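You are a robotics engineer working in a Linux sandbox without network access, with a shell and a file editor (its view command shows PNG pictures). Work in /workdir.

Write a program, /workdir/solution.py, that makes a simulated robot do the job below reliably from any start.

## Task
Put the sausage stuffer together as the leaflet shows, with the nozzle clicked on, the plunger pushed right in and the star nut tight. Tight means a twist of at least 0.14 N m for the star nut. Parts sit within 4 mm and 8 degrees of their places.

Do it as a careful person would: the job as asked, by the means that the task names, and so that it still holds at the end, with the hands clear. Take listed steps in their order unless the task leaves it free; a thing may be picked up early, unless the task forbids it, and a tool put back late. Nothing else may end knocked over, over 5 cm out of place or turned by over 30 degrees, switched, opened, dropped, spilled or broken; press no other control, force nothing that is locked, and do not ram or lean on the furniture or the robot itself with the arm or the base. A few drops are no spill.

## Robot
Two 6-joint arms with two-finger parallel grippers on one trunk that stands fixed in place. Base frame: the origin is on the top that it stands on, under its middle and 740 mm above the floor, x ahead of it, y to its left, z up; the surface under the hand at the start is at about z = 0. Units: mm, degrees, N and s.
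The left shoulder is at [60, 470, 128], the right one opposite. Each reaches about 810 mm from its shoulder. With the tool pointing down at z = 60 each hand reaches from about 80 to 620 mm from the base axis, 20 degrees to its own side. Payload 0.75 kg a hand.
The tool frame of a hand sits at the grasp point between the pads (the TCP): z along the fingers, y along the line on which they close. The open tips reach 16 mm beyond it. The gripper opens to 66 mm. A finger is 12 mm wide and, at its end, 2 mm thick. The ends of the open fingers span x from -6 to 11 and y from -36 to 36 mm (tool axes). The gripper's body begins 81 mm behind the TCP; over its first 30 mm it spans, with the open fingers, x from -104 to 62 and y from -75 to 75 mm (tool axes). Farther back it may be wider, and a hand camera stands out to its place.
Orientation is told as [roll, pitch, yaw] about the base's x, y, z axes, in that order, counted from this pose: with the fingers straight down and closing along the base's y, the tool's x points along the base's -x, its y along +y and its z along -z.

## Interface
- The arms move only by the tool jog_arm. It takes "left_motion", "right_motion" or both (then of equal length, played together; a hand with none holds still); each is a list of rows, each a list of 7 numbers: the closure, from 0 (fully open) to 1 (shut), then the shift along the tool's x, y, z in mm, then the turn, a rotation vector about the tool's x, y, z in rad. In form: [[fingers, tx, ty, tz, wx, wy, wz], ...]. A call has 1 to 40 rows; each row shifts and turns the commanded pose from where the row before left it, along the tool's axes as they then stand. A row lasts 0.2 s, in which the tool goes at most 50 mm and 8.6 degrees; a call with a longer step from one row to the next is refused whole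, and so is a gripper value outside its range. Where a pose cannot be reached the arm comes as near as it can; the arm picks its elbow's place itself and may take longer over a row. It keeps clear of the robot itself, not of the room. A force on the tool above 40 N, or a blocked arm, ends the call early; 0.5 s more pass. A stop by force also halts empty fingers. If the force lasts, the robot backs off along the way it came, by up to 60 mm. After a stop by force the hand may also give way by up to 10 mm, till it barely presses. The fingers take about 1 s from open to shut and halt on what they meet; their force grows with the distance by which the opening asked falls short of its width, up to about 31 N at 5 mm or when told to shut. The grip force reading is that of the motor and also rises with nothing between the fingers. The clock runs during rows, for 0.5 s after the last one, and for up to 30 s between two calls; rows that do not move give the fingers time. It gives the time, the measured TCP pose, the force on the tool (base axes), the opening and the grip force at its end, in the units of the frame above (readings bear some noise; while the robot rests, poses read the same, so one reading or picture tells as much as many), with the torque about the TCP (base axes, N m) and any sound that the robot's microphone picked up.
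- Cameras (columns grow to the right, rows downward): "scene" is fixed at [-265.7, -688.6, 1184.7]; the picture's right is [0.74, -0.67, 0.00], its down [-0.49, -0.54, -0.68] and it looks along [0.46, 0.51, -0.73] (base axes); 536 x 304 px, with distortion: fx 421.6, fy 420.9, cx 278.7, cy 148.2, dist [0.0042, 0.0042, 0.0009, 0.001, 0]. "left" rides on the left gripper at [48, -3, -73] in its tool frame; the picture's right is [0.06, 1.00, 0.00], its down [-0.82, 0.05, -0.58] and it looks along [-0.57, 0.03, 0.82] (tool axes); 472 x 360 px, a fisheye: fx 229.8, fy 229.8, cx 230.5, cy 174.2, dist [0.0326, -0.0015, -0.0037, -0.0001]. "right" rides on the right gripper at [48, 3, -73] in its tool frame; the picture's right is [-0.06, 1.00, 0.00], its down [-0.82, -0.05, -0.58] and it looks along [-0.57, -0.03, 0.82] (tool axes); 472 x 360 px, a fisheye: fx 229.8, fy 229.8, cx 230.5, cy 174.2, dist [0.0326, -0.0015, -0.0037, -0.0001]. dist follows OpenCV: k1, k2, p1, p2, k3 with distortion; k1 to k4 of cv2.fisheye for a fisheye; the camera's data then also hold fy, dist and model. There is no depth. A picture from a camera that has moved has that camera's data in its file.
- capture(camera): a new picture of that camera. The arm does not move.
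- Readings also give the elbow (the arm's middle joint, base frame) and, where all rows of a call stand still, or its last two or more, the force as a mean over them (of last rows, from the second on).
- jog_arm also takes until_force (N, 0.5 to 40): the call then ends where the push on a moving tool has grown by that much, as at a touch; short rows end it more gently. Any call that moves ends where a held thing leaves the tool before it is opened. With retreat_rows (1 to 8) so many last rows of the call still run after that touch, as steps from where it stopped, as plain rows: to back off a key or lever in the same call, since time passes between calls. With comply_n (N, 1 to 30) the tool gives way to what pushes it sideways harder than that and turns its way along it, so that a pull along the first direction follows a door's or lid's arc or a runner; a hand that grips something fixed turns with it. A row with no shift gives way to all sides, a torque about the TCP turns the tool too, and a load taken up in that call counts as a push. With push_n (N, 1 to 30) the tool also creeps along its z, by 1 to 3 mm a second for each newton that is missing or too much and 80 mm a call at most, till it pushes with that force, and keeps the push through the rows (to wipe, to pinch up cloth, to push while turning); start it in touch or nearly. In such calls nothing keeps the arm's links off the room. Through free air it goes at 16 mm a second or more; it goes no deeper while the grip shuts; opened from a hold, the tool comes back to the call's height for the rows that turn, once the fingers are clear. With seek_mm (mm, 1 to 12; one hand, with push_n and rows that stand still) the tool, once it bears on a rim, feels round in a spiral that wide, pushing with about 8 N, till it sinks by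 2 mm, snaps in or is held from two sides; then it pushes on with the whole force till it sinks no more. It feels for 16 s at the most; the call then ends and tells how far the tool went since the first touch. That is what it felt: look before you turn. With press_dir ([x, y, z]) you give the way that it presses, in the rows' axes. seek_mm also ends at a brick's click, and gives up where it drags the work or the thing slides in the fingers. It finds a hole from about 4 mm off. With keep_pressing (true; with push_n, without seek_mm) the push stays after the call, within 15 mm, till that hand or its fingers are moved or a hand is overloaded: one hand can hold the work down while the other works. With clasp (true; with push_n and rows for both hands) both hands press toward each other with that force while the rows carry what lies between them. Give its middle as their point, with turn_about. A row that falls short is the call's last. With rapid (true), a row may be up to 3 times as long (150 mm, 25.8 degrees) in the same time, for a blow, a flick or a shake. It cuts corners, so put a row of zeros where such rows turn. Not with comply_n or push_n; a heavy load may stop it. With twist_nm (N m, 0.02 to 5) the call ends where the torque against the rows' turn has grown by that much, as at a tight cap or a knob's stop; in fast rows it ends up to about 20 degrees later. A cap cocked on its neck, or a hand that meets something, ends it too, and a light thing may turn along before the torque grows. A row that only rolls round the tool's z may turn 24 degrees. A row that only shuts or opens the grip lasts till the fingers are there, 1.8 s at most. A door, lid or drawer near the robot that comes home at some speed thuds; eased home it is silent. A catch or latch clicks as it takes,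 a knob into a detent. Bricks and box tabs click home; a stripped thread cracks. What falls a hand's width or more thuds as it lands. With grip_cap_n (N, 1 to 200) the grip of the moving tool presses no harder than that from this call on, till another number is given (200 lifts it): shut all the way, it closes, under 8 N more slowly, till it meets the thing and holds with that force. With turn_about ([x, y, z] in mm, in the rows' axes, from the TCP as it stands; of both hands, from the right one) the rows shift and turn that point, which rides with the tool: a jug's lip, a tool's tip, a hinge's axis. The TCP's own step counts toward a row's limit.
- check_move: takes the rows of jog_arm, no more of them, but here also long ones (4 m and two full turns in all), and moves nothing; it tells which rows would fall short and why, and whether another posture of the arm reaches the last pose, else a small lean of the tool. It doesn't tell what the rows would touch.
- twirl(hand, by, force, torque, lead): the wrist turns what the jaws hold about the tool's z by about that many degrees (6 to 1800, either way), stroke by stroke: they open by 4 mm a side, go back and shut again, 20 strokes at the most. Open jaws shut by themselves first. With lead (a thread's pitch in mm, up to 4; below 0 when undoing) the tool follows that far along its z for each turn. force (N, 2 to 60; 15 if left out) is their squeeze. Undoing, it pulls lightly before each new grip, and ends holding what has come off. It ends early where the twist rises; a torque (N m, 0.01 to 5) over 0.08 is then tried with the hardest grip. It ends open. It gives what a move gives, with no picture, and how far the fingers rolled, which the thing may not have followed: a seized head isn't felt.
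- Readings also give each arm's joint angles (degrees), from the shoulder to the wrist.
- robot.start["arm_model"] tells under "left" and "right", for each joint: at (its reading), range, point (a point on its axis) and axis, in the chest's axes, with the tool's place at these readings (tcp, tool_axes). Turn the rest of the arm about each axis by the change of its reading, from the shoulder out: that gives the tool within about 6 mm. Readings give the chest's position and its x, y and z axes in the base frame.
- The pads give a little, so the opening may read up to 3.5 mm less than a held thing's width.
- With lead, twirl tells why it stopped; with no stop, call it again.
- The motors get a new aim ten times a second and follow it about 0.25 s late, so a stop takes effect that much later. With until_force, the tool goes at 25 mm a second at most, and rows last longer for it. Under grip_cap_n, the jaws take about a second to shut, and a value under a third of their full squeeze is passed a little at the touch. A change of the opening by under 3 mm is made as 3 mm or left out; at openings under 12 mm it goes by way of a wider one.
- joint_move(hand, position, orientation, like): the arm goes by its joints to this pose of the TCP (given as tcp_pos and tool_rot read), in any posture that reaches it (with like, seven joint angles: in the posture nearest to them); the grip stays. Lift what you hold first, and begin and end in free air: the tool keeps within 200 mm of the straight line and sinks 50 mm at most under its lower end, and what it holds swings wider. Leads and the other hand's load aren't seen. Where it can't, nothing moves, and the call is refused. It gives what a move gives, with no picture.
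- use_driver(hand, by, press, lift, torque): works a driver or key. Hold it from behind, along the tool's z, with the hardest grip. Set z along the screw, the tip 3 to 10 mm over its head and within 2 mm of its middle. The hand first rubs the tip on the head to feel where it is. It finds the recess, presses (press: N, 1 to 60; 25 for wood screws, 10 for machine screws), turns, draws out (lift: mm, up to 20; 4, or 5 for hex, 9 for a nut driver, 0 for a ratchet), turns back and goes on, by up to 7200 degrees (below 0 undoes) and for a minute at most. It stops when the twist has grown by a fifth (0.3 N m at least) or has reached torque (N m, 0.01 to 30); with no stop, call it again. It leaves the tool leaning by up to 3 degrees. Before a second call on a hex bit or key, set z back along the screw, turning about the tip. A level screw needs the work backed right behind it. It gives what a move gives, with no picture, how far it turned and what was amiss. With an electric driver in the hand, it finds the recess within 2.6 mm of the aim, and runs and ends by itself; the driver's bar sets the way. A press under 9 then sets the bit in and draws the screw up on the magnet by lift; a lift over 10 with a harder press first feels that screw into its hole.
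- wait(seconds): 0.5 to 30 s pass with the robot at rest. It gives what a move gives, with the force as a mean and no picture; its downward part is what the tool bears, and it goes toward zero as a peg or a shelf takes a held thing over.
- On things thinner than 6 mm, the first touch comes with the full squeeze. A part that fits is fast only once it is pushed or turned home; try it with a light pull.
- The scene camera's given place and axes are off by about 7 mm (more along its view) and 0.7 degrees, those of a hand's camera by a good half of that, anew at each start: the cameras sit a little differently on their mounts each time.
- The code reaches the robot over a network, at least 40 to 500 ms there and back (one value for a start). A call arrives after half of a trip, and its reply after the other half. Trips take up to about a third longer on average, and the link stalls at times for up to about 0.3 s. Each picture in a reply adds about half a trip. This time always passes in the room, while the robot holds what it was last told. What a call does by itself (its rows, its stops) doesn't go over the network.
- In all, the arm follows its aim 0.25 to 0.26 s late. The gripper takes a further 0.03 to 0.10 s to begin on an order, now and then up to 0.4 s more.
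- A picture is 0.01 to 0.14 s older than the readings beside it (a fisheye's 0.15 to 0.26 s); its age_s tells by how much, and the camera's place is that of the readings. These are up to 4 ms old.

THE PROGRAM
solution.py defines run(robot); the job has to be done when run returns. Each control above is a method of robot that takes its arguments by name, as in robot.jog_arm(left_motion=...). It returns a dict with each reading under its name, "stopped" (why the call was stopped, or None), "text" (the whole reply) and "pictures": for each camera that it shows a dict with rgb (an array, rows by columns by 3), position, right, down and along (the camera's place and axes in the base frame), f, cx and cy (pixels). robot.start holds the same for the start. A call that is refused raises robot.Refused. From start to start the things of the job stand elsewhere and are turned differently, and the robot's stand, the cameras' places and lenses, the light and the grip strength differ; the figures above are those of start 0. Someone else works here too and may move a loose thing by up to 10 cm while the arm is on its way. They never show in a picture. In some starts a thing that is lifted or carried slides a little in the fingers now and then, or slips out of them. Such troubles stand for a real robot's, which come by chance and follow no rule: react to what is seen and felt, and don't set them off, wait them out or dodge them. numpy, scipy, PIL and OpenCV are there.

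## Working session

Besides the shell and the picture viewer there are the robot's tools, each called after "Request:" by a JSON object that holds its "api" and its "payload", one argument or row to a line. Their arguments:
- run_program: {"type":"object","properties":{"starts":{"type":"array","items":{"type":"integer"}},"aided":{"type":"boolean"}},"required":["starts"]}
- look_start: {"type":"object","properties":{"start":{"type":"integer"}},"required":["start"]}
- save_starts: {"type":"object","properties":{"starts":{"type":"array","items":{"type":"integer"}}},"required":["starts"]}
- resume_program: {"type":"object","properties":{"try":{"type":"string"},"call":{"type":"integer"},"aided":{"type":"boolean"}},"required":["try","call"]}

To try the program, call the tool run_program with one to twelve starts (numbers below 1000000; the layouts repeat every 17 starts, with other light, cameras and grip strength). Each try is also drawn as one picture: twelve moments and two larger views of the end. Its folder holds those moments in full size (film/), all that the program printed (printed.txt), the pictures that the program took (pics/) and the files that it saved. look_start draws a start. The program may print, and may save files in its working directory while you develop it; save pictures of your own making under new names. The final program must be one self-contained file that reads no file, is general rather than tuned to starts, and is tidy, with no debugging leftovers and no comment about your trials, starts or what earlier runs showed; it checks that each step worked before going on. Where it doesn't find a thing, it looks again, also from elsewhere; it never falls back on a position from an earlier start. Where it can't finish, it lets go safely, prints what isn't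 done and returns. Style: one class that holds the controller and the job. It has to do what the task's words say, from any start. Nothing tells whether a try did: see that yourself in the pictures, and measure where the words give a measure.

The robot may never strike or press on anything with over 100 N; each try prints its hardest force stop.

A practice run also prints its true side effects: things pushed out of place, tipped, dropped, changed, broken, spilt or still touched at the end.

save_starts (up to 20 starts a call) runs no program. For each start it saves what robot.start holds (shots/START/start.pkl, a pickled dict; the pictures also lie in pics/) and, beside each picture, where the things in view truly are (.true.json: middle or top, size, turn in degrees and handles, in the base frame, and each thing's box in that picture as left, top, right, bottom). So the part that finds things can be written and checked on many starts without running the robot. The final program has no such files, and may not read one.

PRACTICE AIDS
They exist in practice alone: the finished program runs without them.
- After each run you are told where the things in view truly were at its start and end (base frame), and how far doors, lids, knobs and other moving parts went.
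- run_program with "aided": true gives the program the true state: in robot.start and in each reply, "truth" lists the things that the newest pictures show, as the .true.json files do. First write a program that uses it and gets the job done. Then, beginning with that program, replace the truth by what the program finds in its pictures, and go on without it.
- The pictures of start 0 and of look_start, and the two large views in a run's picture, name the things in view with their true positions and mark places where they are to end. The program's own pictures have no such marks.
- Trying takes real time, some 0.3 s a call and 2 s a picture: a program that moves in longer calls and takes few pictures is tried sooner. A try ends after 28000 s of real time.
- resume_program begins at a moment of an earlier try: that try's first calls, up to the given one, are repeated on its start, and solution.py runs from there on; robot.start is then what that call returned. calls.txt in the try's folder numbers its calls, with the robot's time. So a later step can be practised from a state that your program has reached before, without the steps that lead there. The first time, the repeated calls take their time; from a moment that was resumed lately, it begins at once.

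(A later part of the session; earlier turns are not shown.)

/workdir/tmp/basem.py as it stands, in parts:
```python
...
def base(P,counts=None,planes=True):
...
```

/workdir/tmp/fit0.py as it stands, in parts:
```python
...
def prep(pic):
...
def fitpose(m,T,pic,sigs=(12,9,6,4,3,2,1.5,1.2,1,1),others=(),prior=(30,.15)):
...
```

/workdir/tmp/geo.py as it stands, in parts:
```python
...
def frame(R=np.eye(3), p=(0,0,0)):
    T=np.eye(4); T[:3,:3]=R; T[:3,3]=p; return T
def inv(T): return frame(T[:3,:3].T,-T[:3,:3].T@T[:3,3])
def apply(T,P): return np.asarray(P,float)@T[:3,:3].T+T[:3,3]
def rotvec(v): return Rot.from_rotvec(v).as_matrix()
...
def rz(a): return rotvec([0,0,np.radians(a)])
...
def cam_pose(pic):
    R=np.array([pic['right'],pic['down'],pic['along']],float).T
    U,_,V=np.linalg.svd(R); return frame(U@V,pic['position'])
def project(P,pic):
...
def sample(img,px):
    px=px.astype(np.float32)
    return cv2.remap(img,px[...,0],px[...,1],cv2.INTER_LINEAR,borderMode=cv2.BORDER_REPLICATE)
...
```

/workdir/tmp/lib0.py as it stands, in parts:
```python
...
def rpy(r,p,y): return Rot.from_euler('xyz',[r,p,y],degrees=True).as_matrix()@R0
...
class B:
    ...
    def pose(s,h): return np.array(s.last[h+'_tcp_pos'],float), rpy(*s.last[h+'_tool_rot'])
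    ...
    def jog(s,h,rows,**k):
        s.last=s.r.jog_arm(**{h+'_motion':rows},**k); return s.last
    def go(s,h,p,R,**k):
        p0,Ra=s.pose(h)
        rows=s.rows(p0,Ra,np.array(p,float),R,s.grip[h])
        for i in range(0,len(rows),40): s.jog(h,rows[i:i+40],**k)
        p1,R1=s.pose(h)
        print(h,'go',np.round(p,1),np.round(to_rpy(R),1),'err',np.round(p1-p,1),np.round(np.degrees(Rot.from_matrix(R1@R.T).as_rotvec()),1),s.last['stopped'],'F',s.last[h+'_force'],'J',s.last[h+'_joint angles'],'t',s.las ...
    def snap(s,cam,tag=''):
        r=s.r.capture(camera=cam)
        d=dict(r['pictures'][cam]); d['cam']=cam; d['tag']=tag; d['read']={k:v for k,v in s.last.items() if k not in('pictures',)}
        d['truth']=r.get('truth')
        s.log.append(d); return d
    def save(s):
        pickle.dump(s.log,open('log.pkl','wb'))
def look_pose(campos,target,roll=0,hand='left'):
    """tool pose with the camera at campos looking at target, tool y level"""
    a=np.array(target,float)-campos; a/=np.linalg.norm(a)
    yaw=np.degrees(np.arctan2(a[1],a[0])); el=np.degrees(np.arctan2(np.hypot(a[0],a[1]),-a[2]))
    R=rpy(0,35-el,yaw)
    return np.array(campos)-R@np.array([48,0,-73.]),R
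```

View /workdir/tmp/a.png

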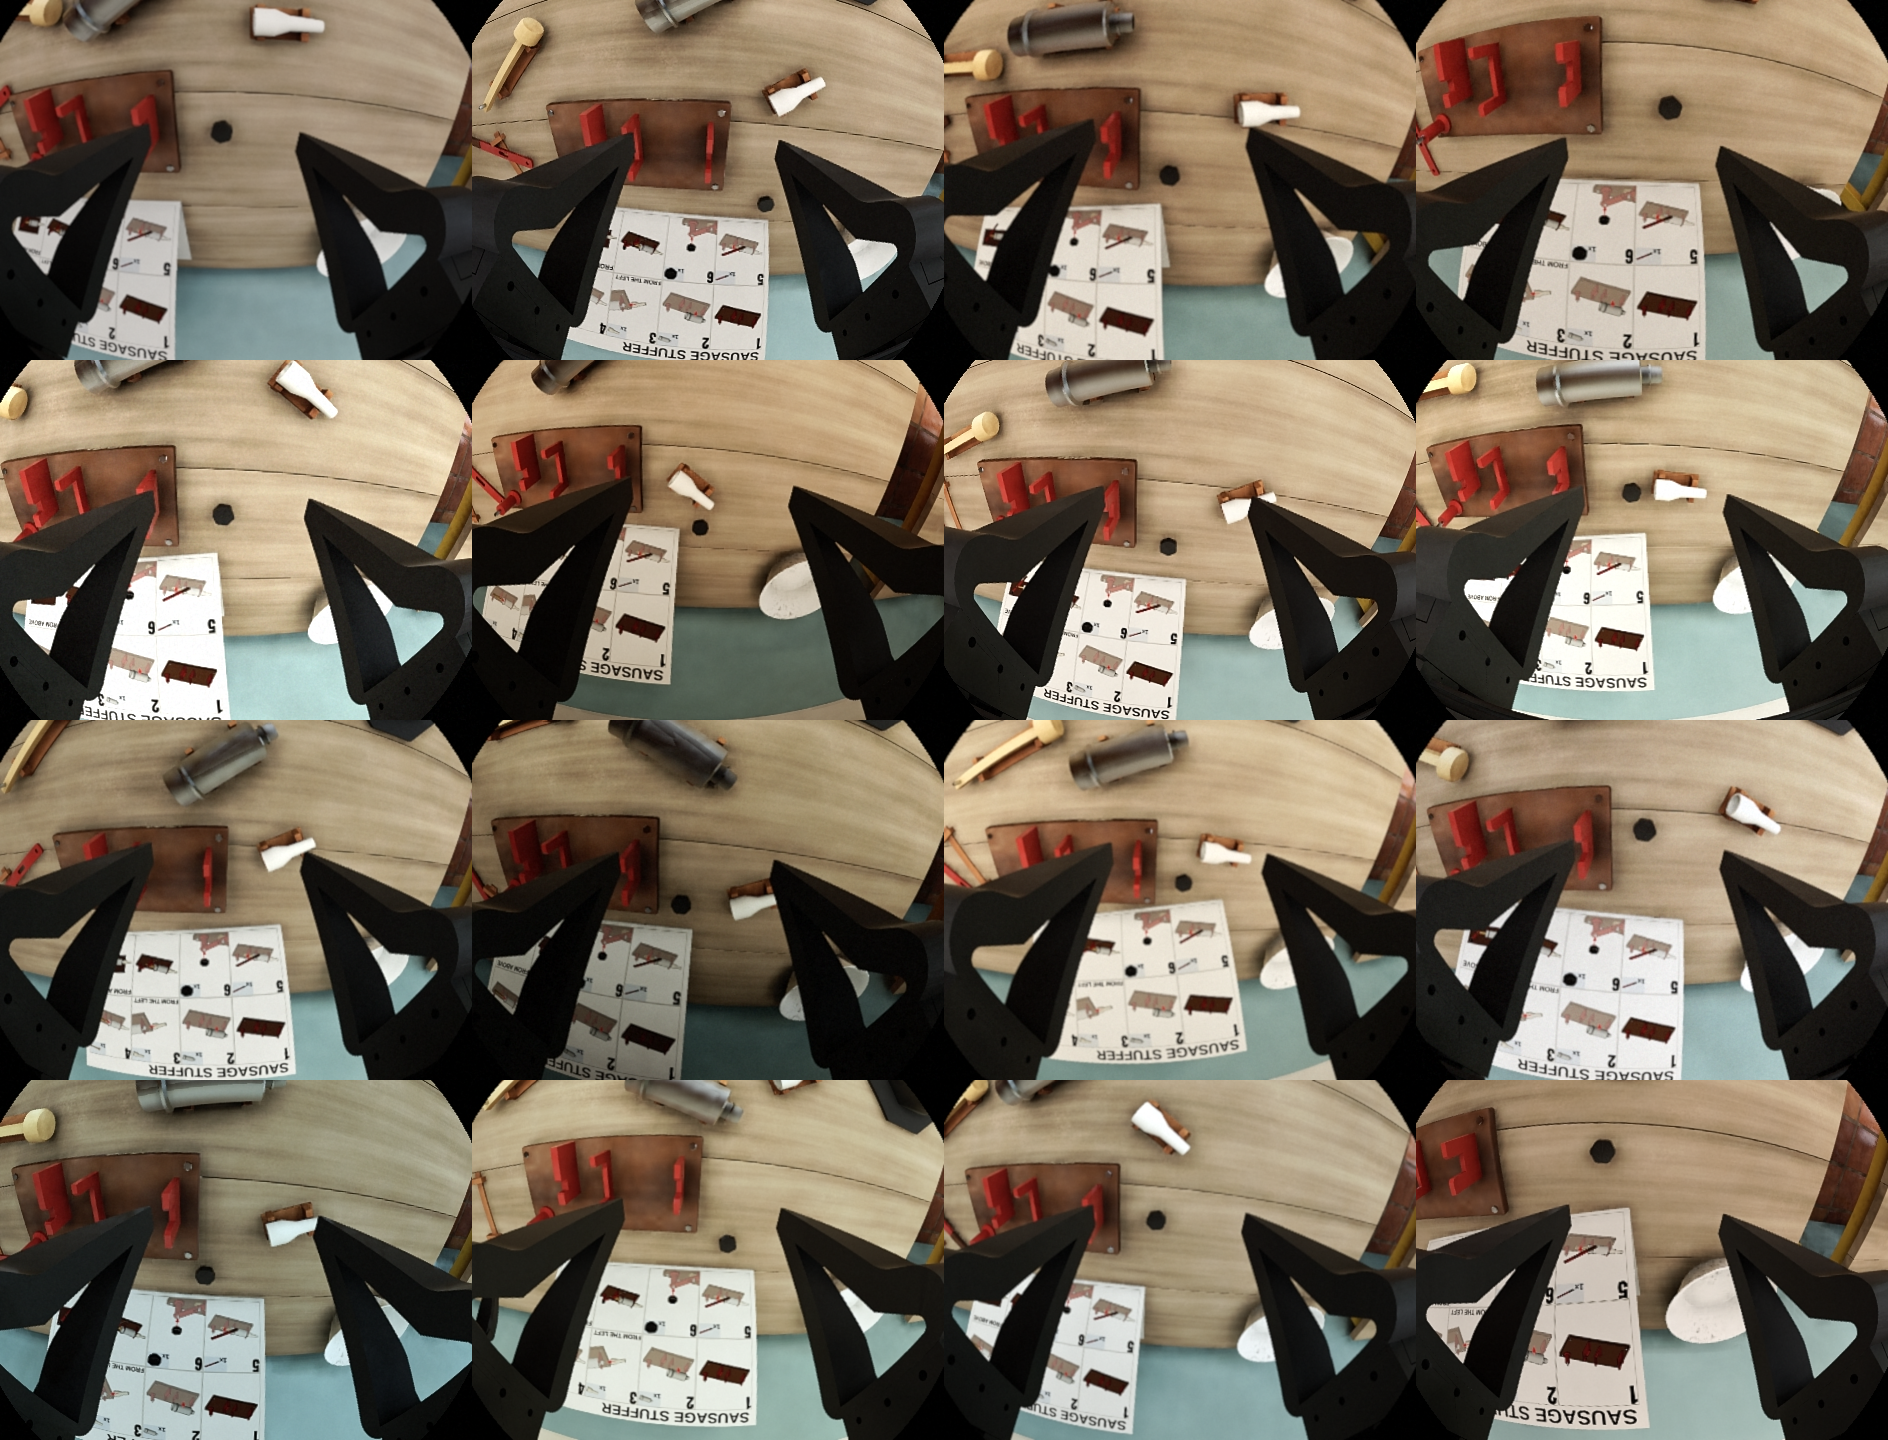

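View /workdir/tmp/b.png

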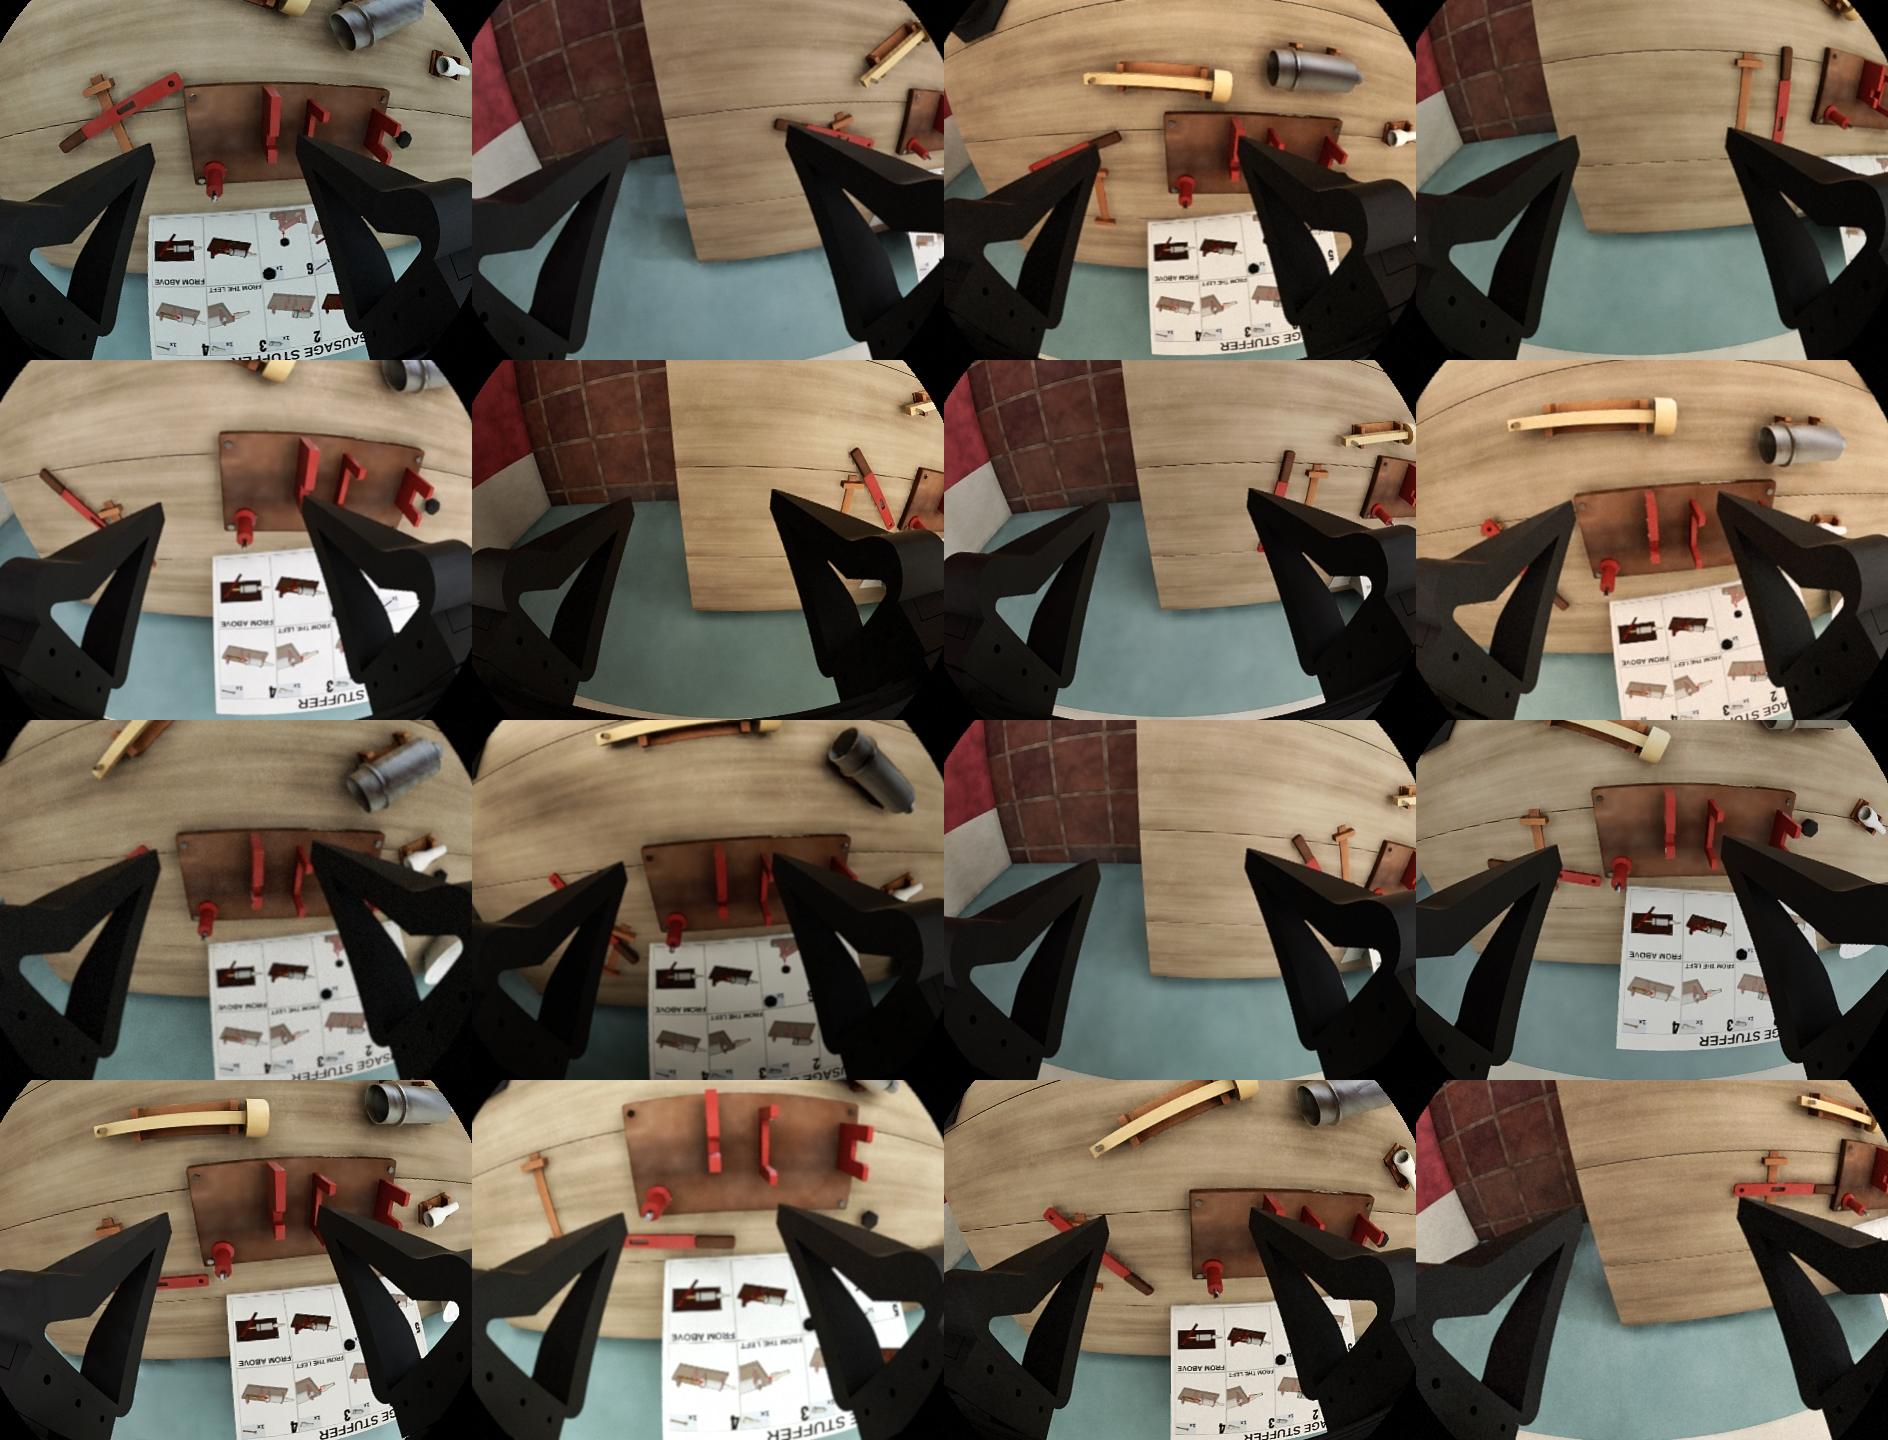

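```bash
cd /workdir; cat > tmp/t3.py <<'E'
import sys,pickle; sys.path.insert(0,'tmp')
from fit0 import *; from basem import *; from mont import mont
P,_=pickle.load(open('tmp/T5b.pkl','rb')); m=base(P)
rng=np.random.default_rng(0)
def inside(s,n): 
    w=rng.dirichlet(np.ones(len(s))*.6,n); return w@s
IN=np.concatenate([inside(s,12) for p in m.parts[1:5] for s in p.solids])
out={}
for s in range(17):
    d=pickle.load(open(f'shots/{s}/start.pkl','rb')); res=[]
    for c in('left','right'):
        p=prep(d['pictures'][c]); C=cam_pose(p)
        red=cv2.GaussianBlur(((p['img'][...,1]>1.7)&(p['mask']==0)).astype(np.float32),(0,0),3)
        best=[]
        for yaw in range(-114,-65,6):
            g=np.mgrid[250:560:8,-100:280:8,0:1].reshape(3,-1).T
            px=project(apply(inv(C),(g[:,None]+IN@rz(yaw).T).reshape(-1,3)),p).reshape(len(g),-1,2)
            sc=sample(red,px).mean(1); k=sc.argmax(); best.append((sc[k],yaw,*g[k]))
        best.sort(reverse=True); r=[]
        for b in best[:3]:
            T,q,rms=fitpose(m,inv(C)@frame(rz(b[1]),b[2:]),p,sigs=(9,9,6,6,4,4,3,3,2,2,1.5,1)); r.append((q,T))
        q,T=max(r,key=lambda x:x[0])
        # rotate about camera so that the base is level
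        W=C@T; z=W[:3,2]; Rf=rotvec(np.cross(z,[0,0,1])); pos=C[:3,3]+Rf@(W[:3,3]-C[:3,3]); yaw=np.degrees(np.arctan2(*(Rf@W[:3,0])[1::-1]))
        res.append((q,pos,yaw)); print(s,c,'q %.2f'%q,np.round(pos),round(yaw+90,1),'tilt',np.round(np.degrees(np.cross(z,[0,0,1])),1))
    q,pos,yaw=max(res,key=lambda r:r[0]); W=frame(rz(yaw),[*pos[:2],0]); out[s]=W
for s,W in out.items():
    f=lambda u,v:[int(np.hypot(*(apply(W,[u,v,0])[:2]-sh))) for sh in([60,470],[60,-470])]
    print(s,np.round(W[:2,3]),'barrel',f(-60,-17),'nozzle',f(-170,-17),'plunger',f(110,-17),'stud',f(129,53),'lever',f(45,-60))
pickle.dump(out,open('tmp/bases.pkl','wb'))
E
python3 tmp/t3.py
```

```text
0 left q 0.47 [450.  47.  -4.] 2.7 tilt [-0.1  0.1  0. ]
0 right q 0.57 [435.  41.  -1.] -1.5 tilt [-0.3  0.1  0. ]
1 left q 0.52 [446.  38.   0.] 2.1 tilt [-0.7 -0.2  0. ]
1 right q 0.70 [451.  37.  -6.] -1.5 tilt [ 4.1 -0.1  0. ]
2 left q 0.55 [445. 143.  -5.] 1.2 tilt [-3.   1.4  0. ]
2 right q 0.78 [382. 144. -17.] 4.5 tilt [-1.3  1.3  0. ]
3 left q 0.51 [427.  30.   1.] -0.7 tilt [-1.5  3.2  0. ]
3 right q 0.63 [440.  41.  -7.] -1.1 tilt [-2.4  0.5  0. ]
4 left q 0.84 [341.  38.   7.] 0.2 tilt [ 0.   0.1 -0. ]
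4 right q 0.77 [343.  42. -13.] -0.8 tilt [-0.7 -1.5  0. ]
5 left q 0.47 [376. -39.  19.] 0.7 tilt [ 1.3 -0.6  0. ]
5 right q 0.83 [273. 271.  18.] -0.0 tilt [ 1.1  0.9 -0. ]
6 left q 0.59 [430.  36.   6.] -0.7 tilt [ 2.9  0.5 -0. ]
6 right q 0.67 [453.  35.  -1.] -1.3 tilt [-2.6 -4.2  0. ]
7 left q 0.75 [422. 140.   6.] -2.4 tilt [ 1.7 -1.5  0. ]
7 right q 0.62 [460. 125. -64.] -1.3 tilt [-8.7 -1.2  0. ]
8 left q 0.58 [433. 136.  -1.] -1.5 tilt [-2.7 -0.1  0. ]
8 right q 0.85 [434. 142. -25.] 1.7 tilt [-1.9 -2.2  0. ]
9 left q 0.73 [446.  49.   2.] 0.6 tilt [ 2.1 -4.4  0. ]
9 right q 0.67 [444.  47.  -7.] 1.0 tilt [ 3.7  2.7 -0. ]
10 left q 0.38 [436.  36.  -2.] 1.2 tilt [ 0.3  2.1 -0. ]
10 right q 0.56 [437.  42.   2.] -0.4 tilt [-0.3 -1.6  0. ]
11 left q 0.63 [431.  31.   5.] -2.4 tilt [-2.2  1.4  0. ]
11 right q 0.58 [436.  47.  -2.] 2.1 tilt [-0.   1.3  0. ]
12 left q 0.47 [427. 145.   3.] -0.8 tilt [ 3.6 -0.3  0. ]
12 right q 0.38 [506. 327. 115.] -13.2 tilt [ 7.8 -5.7  0. ]
13 left q 0.56 [382. -10.   2.] 0.4 tilt [ 1.7 -0.6  0. ]
13 right q 0.76 [385. -17.  12.] -0.8 tilt [-0.7 -5.   0. ]
14 left q 0.61 [426.  36.  10.] -1.2 tilt [ 1.  1. -0.]
14 right q 0.72 [435.  57.  -3.] 2.3 tilt [ 3.4  1.2 -0. ]
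15 left q 0.63 [333. -63.   2.] -0.7 tilt [-1.3  0.5  0. ]
15 right q 0.72 [329. -51.  -4.] 0.7 tilt [ 0.5  2.7 -0. ]
16 left q 0.58 [425. 131.   0.] -2.6 tilt [-1.   0.2  0. ]
16 right q 0.50 [436. 145.  -5.] 0.7 tilt [-1.8 -0.7  0. ]
0 [435.  41.] barrel [515, 675] nozzle [445, 771] plunger [645, 536] stud [702, 570] lever [567, 563]
1 [451.  37.] barrel [528, 680] nozzle [460, 776] plunger [657, 544] stud [714, 580] lever [579, 569]
2 [382. 144.] barrel [401, 736] nozzle [331, 834] plunger [537, 593] stud [592, 622] lever [459, 624]
3 [440.  41.] barrel [518, 677] nozzle [448, 773] plunger [648, 539] stud [705, 574] lever [570, 565]
4 [341.  38.] barrel [455, 626] nozzle [371, 727] plunger [602, 477] stud [652, 505] lever [525, 512]
5 [273. 271.] barrel [240, 824] nozzle [198, 931] plunger [365, 660] stud [422, 667] lever [287, 712]
6 [453.  35.] barrel [531, 679] nozzle [462, 774] plunger [660, 543] stud [717, 580] lever [582, 568]
7 [422. 140.] barrel [439, 755] nozzle [386, 856] plunger [555, 605] stud [616, 630] lever [478, 642]
8 [434. 142.] barrel [445, 759] nozzle [386, 857] plunger [567, 617] stud [627, 648] lever [490, 647]
9 [446.  49.] barrel [515, 685] nozzle [444, 780] plunger [647, 551] stud [703, 588] lever [569, 574]
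10 [437.  42.] barrel [514, 676] nozzle [443, 772] plunger [646, 539] stud [703, 575] lever [568, 564]
11 [431.  31.] barrel [519, 664] nozzle [449, 762] plunger [649, 524] stud [707, 558] lever [572, 552]
12 [427. 145.] barrel [440, 760] nozzle [385, 860] plunger [557, 613] stud [618, 640] lever [480, 647]
13 [385. -17.] barrel [526, 598] nozzle [443, 696] plunger [670, 460] stud [722, 496] lever [593, 486]
14 [435.  57.] barrel [501, 685] nozzle [427, 779] plunger [636, 551] stud [691, 589] lever [558, 574]
15 [329. -51.] barrel [525, 540] nozzle [431, 639] plunger [680, 398] stud [725, 434] lever [604, 427]
16 [425. 131.] barrel [447, 749] nozzle [393, 849] plunger [564, 600] stud [625, 625] lever [486, 635]
```

```bash
cd /workdir; head -9 runs/004_start5/printed.txt | cut -c1-200; cat tmp/lib0.py > solution.py; cat >> solution.py <<'E'
def run(robot):
    b=B(robot); rng=np.random.default_rng(1)
    tr={t['name']:t for t in robot.start['truth']}
    x=tr['leaflet']['centre'][0]
    base=np.array([340,40,0]) if x<620 else np.array([440,40,0])
    def view(h,tgt,d,az,el,tag,dyaw=0):
        a=np.array([np.sin(np.radians(el))*np.cos(np.radians(az)),np.sin(np.radians(el))*np.sin(np.radians(az)),-np.cos(np.radians(el))])
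        p,R=look_pose(np.array(tgt)-a*d,tgt); R=R@Rot.from_euler('z',dyaw,degrees=True).as_matrix()
        b.go(h,p,R); b.last=robot.wait(seconds=0.5); b.snap(h,tag)
    for h,sg in(('left',1),('right',-1)):
        o='right' if h=='left' else 'left'
        b.go(o,[300,-sg*440,320],rpy(0,0,0))
        for g in (0.25,0.5,0.75,1,0):
            b.grip[h]=g; b.jog(h,[[g,0,0,0,0,0,0]]*5); b.snap(h,'fing')
        for i in range(16):
            tgt=base+[rng.uniform(-60,0),sg*rng.uniform(0,110),40]
            view(h,tgt,rng.uniform(200,300),-sg*rng.uniform(-10,85),rng.uniform(20,55),'base',rng.uniform(-20,20))
        for n in (('stuffer barrel','sausage nozzle','star nut') if h=='left' else ('plunger','stuffer lever')):
            c=np.array(tr[n]['centre'],float); d={'star nut':150,'sausage nozzle':160}.get(n,190)
            p,_=b.pose(h); b.go(h,[*p[:2],max(p[2],200)],b.pose(h)[1]); b.go(h,[*c[:2],200],rpy(0,0,-sg*30))
            for az,el in((-90,25),(-60,50),(-30,10),(0,45),(50,30)):
                view(h,c+[0,0,10],d,sg*az,el,n)
        p,R=b.pose(h); b.go(h,[*p[:2],250],R)
    b.save()
E
python3 - <<'E'
import re
s=open('/workdir/solution.py').read()
s=s.replace("tr={t['name']:t for t in robot.start['truth']}","tr={t['name']:t for t in robot.start['truth']}; print(robot.start['truth'])")
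open('/workdir/solution.py','w').write(s)
E
```

```text
left go [491.4 293.8  82.9] [  0.  -23.1   8. ] err [-1.8  4.   0.2] [0.3 0.5 0.3] None F [-4.3, 2.6, 0.0] J [27.5, 14.3, 0.0, 102.7, -18.6, 46.0, 46.7] t 2.6
left go [491.4 293.8  82.9] [  0.  -23.1   8. ] err [ 1.1 -0.2  1.3] [ 0.2 -0.5  0. ] None F [-2.2, 1.4, 0.6] J [28.0, 14.5, 0.0, 102.5, -19.5, 45.3, 47.7] t 3.4
left go [505.4 194.8  82.9] [  0.  -23.1   8. ] err [-1.1 -1.1 -1.2] [ 0.2  0.1 -0.4] None F [-4.1, 3.9, 0.4] J [38.0, 26.1, 0.0, 84.6, -20.1, 54.7, 55.1] t 5.0
left go [505.4 194.8  82.9] [  0.  -23.1   8. ] err [-0.2 -1.7 -0.6] [-0.   0.1 -0.1] None F [-2.5, 1.8, 0.4] J [38.0, 26.2, 0.0, 84.2, -20.1, 54.9, 55.4] t 5.8
left go [519.3  95.7  82.9] [  0.  -23.1   8. ] err [1.  1.2 0.3] [ 0.  -0.1 -0.2] None F [-6.4, 5.7, -1.7] J [45.1, 42.0, 0.0, 56.5, -19.8, 68.3, 58.1] t 7.4
left go [519.3  95.7  82.9] [  0.  -23.1   8. ] err [ 1.9  0.8 -0.1] [ 0.2 -0.   0.4] None F [-6.7, 6.1, -0.6] J [45.1, 42.6, 0.0, 55.5, -19.8, 69.0, 58.4] t 8.2
left go [574.7 204.5 197.9] [  0.  -23.1   8. ] err [  0.8  -0.9 -19.1] [0.9 1.6 0.4] None F [1.7, -0.5, -3.1] J [32.4, 36.4, 0.0, 47.8, -14.9, 80.1, 41.0] t 10.2
left go [574.7 204.5 197.9] [  0.  -23.1   8. ] err [-0.7 -0.9  0.2] [-0.2  0.1 -0.2] None F [0.8, -1.0, -3.6] J [32.3, 34.8, 0.0, 47.2, -14.6, 80.4, 40.3] t 11.0
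left go [588.6 105.5 197.9] [  0.  -23.1   8. ] err [-10.3  49.1  18.4] [-1.1 -1.4 -0.4] None F [-2.7, 1.7, -0.2] J [36.4, 51.0, 0.0, 13.8, -15.8, 96.2, 39.9] t 12.4
```

Request:
{"api": "run_program", "payload": {
  "starts": [4,6],
  "aided": true
}}

```text
start 4: the program ran to its end; ended at 277 s after 205 calls; force stops 0; side effects: none; picture: runs/005_start4/film.png
truly, at the start (base frame, mm): stuffer barrel middle [100.0, 159.0, 42.0], turned 22.0 degrees; plunger middle [123.0, -172.0, 33.0], turned -117.0 degrees; stuffer lever middle [394.0, -205.0, 6.0], turned -175.0 degrees; sausage nozzle middle [195.0, 370.0, 30.0], turned -108.0 degrees; star nut middle [376.0, 300.0, 11.0], turned 18.0 degrees; nozzle rest middle [195.0, 364.0, 13.0], turned -88.0 degrees; leaflet middle [608.0, 157.0, 133.0], turned -90.0 degrees; barrel rest middle [96.0, 159.0, 15.0], turned -68.0 degrees; lever rest middle [380.0, -290.0, 8.0], turned 180.0 degrees
truly, at the end (base frame, mm): stuffer barrel middle [100.0, 159.0, 42.0], turned 22.0 degrees; plunger middle [123.0, -172.0, 33.0], turned -117.0 degrees; stuffer lever middle [394.0, -205.0, 6.0], turned -175.0 degrees; sausage nozzle middle [195.0, 370.0, 30.0], turned -108.0 degrees; star nut middle [376.0, 300.0, 11.0], turned 18.0 degrees; lever rest middle [380.0, -290.0, 8.0], turned 180.0 degrees; plunger rest middle [126.0, -165.0, 14.0], turned -117.0 degrees; nozzle rest middle [195.0, 364.0, 13.0], turned -88.0 degrees; leaflet middle [608.0, 157.0, 133.0], turned -90.0 degrees; meat basin middle [580.0, 580.0, 36.0], turned -90.0 degrees
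[2.3, 6.6, 1.5] J [66.2, 4.0, 0.0, 98.0, -4.7, 66.7, 24.8] t 226.3
right go [240.2 -98.9 200. ] [  0.5 -12.3  42.7] err [-1.5 -2.5 -6. ] [-0.3  0.2 -0.1] None F [0.0, 1.2, -3.2] J [66.2, 2.6, 0.0, 94.3, -4.6, 72.1, 24.5] t 229.5
right go [ 123. -172.  200.] [ 0.  0. 30.] err [14.9 12.4  5.2] [ 1.8 -1.8  1.5] None F [2.1, 4.7, 1.1] J [76.8, -8.7, 0.0, 104.2, -1.4, 82.3, 45.4] t 231.3
right go [ 123.  -217.7  135. ] [-0. 10. 90.] err [ 2.3  6.5 11.9] [ 1.8 -0.6 -9.4] None F [0.8, 5.2, 1.1] J [76.6, -9.6, 0.0, 116.8, -1.1, 80.9, -3.7] t 233.8
right go [  82.9 -241.5  107. ] [  0. -15.  60.] err [42.3 29.9 39.7] [-22.1   7.4  20.3] None F [1.3, 3.6, 1.3] J [76.7, -9.6, 0.0, 116.9, -1.1, 80.9, -3.8] t 236.7
right go [ 105.4 -182.2  143.7] [ 0. 25. 30.] err [-1.  -2.6  0. ] [ 0.4 -0.3  0.6] None F [-1.7, -4.7, -1.3] J [70.4, 1.0, 0.0, 108.8, 15.6, 89.5, 36.9] t 241.0
right go [  48.6 -172.   113.8] [  0. -10.   0.] err [40.9 -5.8 20.3] [-6.8 24.7 21.1] None F [1.2, 6.4, 0.7] J [76.5, -2.6, 0.0, 112.9, 11.5, 80.6, 51.8] t 244.3
right go [  88.6 -131.   130.6] [  0.   5. -50.] err [  1.1 -41.4   3. ] [ 0.4  9.8 61.6] None F [0.7, 3.7, 0.7] J [76.7, -3.0, 0.0, 113.2, 11.7, 78.5, 61.8] t 247.4
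right go [  89.9 -172.5  200. ] [-2.8 13.8 11. ] err [-0.7 -1.6 -4.8] [-0.5  0.1  0. ] None F [0.0, 0.4, -2.3] J [76.8, -5.9, 0.0, 104.4, 11.4, 90.5, 64.6] t 250.7
right go [ 394. -205.  200.] [ 0.  0. 30.] err [-2.4  1.4  4.5] [ 1.2  0.7 -0.1] None F [-4.1, -3.4, -3.1] J [38.1, 12.9, 0.0, 77.7, 1.4, 89.3, 8.2] t 253.8
right go [ 394.  -250.7  108. ] [ 0. 10. 90.] err [2.7 2.2 4.1] [ 0.4 -0.6 -0.2] None F [0.6, 0.2, 1.8] J [37.3, 15.1, 0.0, 93.0, -8.2, 77.5, -50.4] t 256.4
right go [ 353.9 -274.5   80. ] [  0. -15.  60.] err [ 0.6 -1.8 -4.2] [-0.6  0.8  0.6] None F [4.8, 2.1, -0.8] J [29.0, -0.6, 0.0, 122.7, 10.5, 46.5, -38.1] t 260.4
right go [ 376.4 -215.2  116.7] [ 0. 25. 30.] err [-0.1 -2.5  1.1] [-0.  -0.8 -0.1] None F [-4.8, -3.5, 0.1] J [37.3, 28.0, 0.0, 74.6, 2.7, 101.6, 7.4] t 264.7
right go [ 319.6 -205.    86.8] [  0. -10.   0.] err [ 0.7  2.6 -2.6] [-0.3  1.1  0.4] None F [3.4, 4.8, -0.9] J [49.5, 5.4, 0.0, 112.3, -8.3, 56.9, 53.3] t 268.8
right go [ 359.6 -164.   103.6] [  0.   5. -50.] err [-4.1 -1.8  4.1] [ 0.2 -0.6  0.2] None F [-4.0, -3.7, -1.1] J [43.6, 15.2, 0.0, 93.3, 5.1, 70.7, 91.6] t 273.1
right go [ 355.8 -165.3  250. ] [  0.6   4.8 -49.8] err [ 0.6  0.3 -9.5] [-0.6  0.8 -0.2] None F [-1.0, -0.5, -2.2] J [43.5, 13.3, 0.0, 70.3, 5.0, 96.4, 94.1] t 276.8

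start 6: the program ran to its end; ended at 230 s after 205 calls; force stops 0; side effects: none; picture: runs/005_start6/film.png
truly, at the start (base frame, mm): stuffer barrel middle [224.0, 174.0, 42.0], turned 21.0 degrees; plunger middle [223.0, -130.0, 33.0], turned -115.0 degrees; stuffer lever middle [480.0, -390.0, 8.0], turned -141.0 degrees; sausage nozzle middle [268.0, 372.0, 30.0], turned -141.0 degrees; star nut middle [458.0, 276.0, 11.0], turned 172.0 degrees; plunger rest middle [226.0, -123.0, 14.0], turned -115.0 degrees; nozzle rest middle [265.0, 367.0, 13.0], turned -121.0 degrees; barrel rest middle [220.0, 174.0, 15.0], turned -69.0 degrees; leaflet middle [662.0, 73.0, 133.0], turned -83.0 degrees; lever rest middle [551.0, -314.0, 8.0], turned -167.0 degrees
truly, at the end (base frame, mm): stuffer barrel middle [224.0, 174.0, 42.0], turned 21.0 degrees; plunger middle [223.0, -130.0, 33.0], turned -115.0 degrees; stuffer lever middle [480.0, -390.0, 8.0], turned -141.0 degrees; sausage nozzle middle [268.0, 372.0, 30.0], turned -141.0 degrees; star nut middle [458.0, 276.0, 11.0], turned 172.0 degrees; lever rest middle [551.0, -314.0, 8.0], turned -167.0 degrees; nozzle rest middle [265.0, 367.0, 13.0], turned -121.0 degrees; plunger rest middle [226.0, -123.0, 14.0], turned -115.0 degrees; barrel rest middle [220.0, 174.0, 15.0], turned -69.0 degrees
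 None F [3.8, 5.1, 0.8] J [53.3, 13.4, 0.0, 85.4, -1.4, 69.2, 11.5] t 186.0
right go [341.2 -99.6 200. ] [  1.  -12.   42.1] err [-0.4 -0.8 -5.6] [-0.3  0.2 -0.2] None F [0.9, -0.2, -2.8] J [53.4, 12.8, 0.0, 80.5, -1.4, 75.1, 11.5] t 188.3
right go [ 223. -130.  200.] [ 0.  0. 30.] err [2.4 2.6 5.7] [ 0.9 -1.2  0.3] None F [2.4, 5.3, 0.8] J [64.6, 3.2, 0.0, 90.4, -0.6, 85.1, 34.2] t 189.9
right go [ 223.  -175.7  135. ] [-0. 10. 90.] err [-3.9 -2.6  5.2] [ 0.2  0.2 -0.7] None F [0.6, 2.1, 1.4] J [63.8, 3.1, 0.0, 103.8, -4.1, 82.0, -24.6] t 192.3
right go [ 182.9 -199.5  107. ] [  0. -15.  60.] err [ 1.2  0.1 -1.7] [-0.5  0.4  0.8] None F [2.1, 2.7, 0.8] J [66.2, -15.0, 0.0, 131.6, -1.7, 49.0, 6.3] t 195.4
right go [ 205.4 -140.2  143.7] [ 0. 25. 30.] err [-1.5 -1.1  0.4] [ 0.6 -0.6  0.3] None F [-3.6, -4.8, -0.9] J [59.8, 15.4, 0.0, 89.2, 11.9, 96.7, 28.6] t 198.9
right go [ 148.6 -130.   113.8] [  0. -10.   0.] err [ 9.7 -0.9  1.4] [-2.   5.3  4. ] None F [1.8, 4.1, 0.1] J [76.6, 2.9, 0.0, 108.7, -5.3, 68.8, 74.3] t 202.2
right go [188.6 -89.  130.6] [  0.   5. -50.] err [-0.8 -2.8  4.5] [ 0.5 -0.1  0.5] None F [-1.9, -3.7, -0.2] J [69.1, 7.9, 0.0, 98.1, 4.8, 71.1, 117.2] t 205.7
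right go [187.9 -91.5 200. ] [  0.4   5.3 -49.7] err [ 0.3  1.1 -8.2] [-0.9  0.4  0.2] None F [1.0, 0.8, -3.5] J [69.1, 6.8, 0.0, 88.6, 4.6, 82.6, 118.1] t 208.1
right go [ 480. -390.  200.] [ 0.  0. 30.] err [-5.3 -0.3  0.4] [ 1.8  0.2 -0.9] None F [-6.6, -1.6, -2.5] J [10.0, 12.3, 0.0, 79.3, 1.8, 88.4, -19.3] t 211.6
right go [ 480.  -435.7  110. ] [ 0. 10. 90.] err [4.4 2.8 4.4] [ 0.2 -0.5  0.5] None F [0.6, 0.9, 2.5] J [9.5, 16.3, 0.0, 90.8, -10.2, 74.2, -78.1] t 214.0
right go [ 439.9 -459.5   82. ] [  0. -15.  60.] err [-0.6 -2.1 -7.6] [-0.2  1.2  0.3] None F [5.5, -1.0, -0.6] J [-5.7, 7.7, 0.0, 112.1, 16.0, 56.3, -74.4] t 217.0
right go [ 462.4 -400.2  118.7] [ 0. 25. 30.] err [-2.5 -2.6  4.7] [-0.2 -1.   0.2] None F [-6.0, -0.9, -1.0] J [13.2, 27.0, 0.0, 75.1, -7.6, 100.9, -16.8] t 220.3
right go [ 405.6 -390.    88.8] [  0. -10.   0.] err [ 1.6  1.5 -4.2] [-0.3  0.9 -0.3] None F [7.0, 1.5, -0.1] J [14.7, 0.8, 0.0, 118.1, -3.3, 52.5, 16.7] t 223.8
right go [ 445.6 -349.   105.6] [  0.   5. -50.] err [-2.2 -0.4  5. ] [-0.3 -0.6  0.5] None F [-4.4, -2.5, -1.1] J [15.4, 12.6, 0.0, 96.5, 4.3, 72.6, 63.5] t 227.2
right go [ 443.6 -349.2  250. ] [  0.3   4.4 -49.5] err [ 1.2 -0.7 -9.7] [-0.1  1.1  0.1] None F [-1.1, 0.5, -2.0] J [15.2, 10.5, 0.0, 74.3, 4.4, 97.9, 65.2] t 230.2
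```

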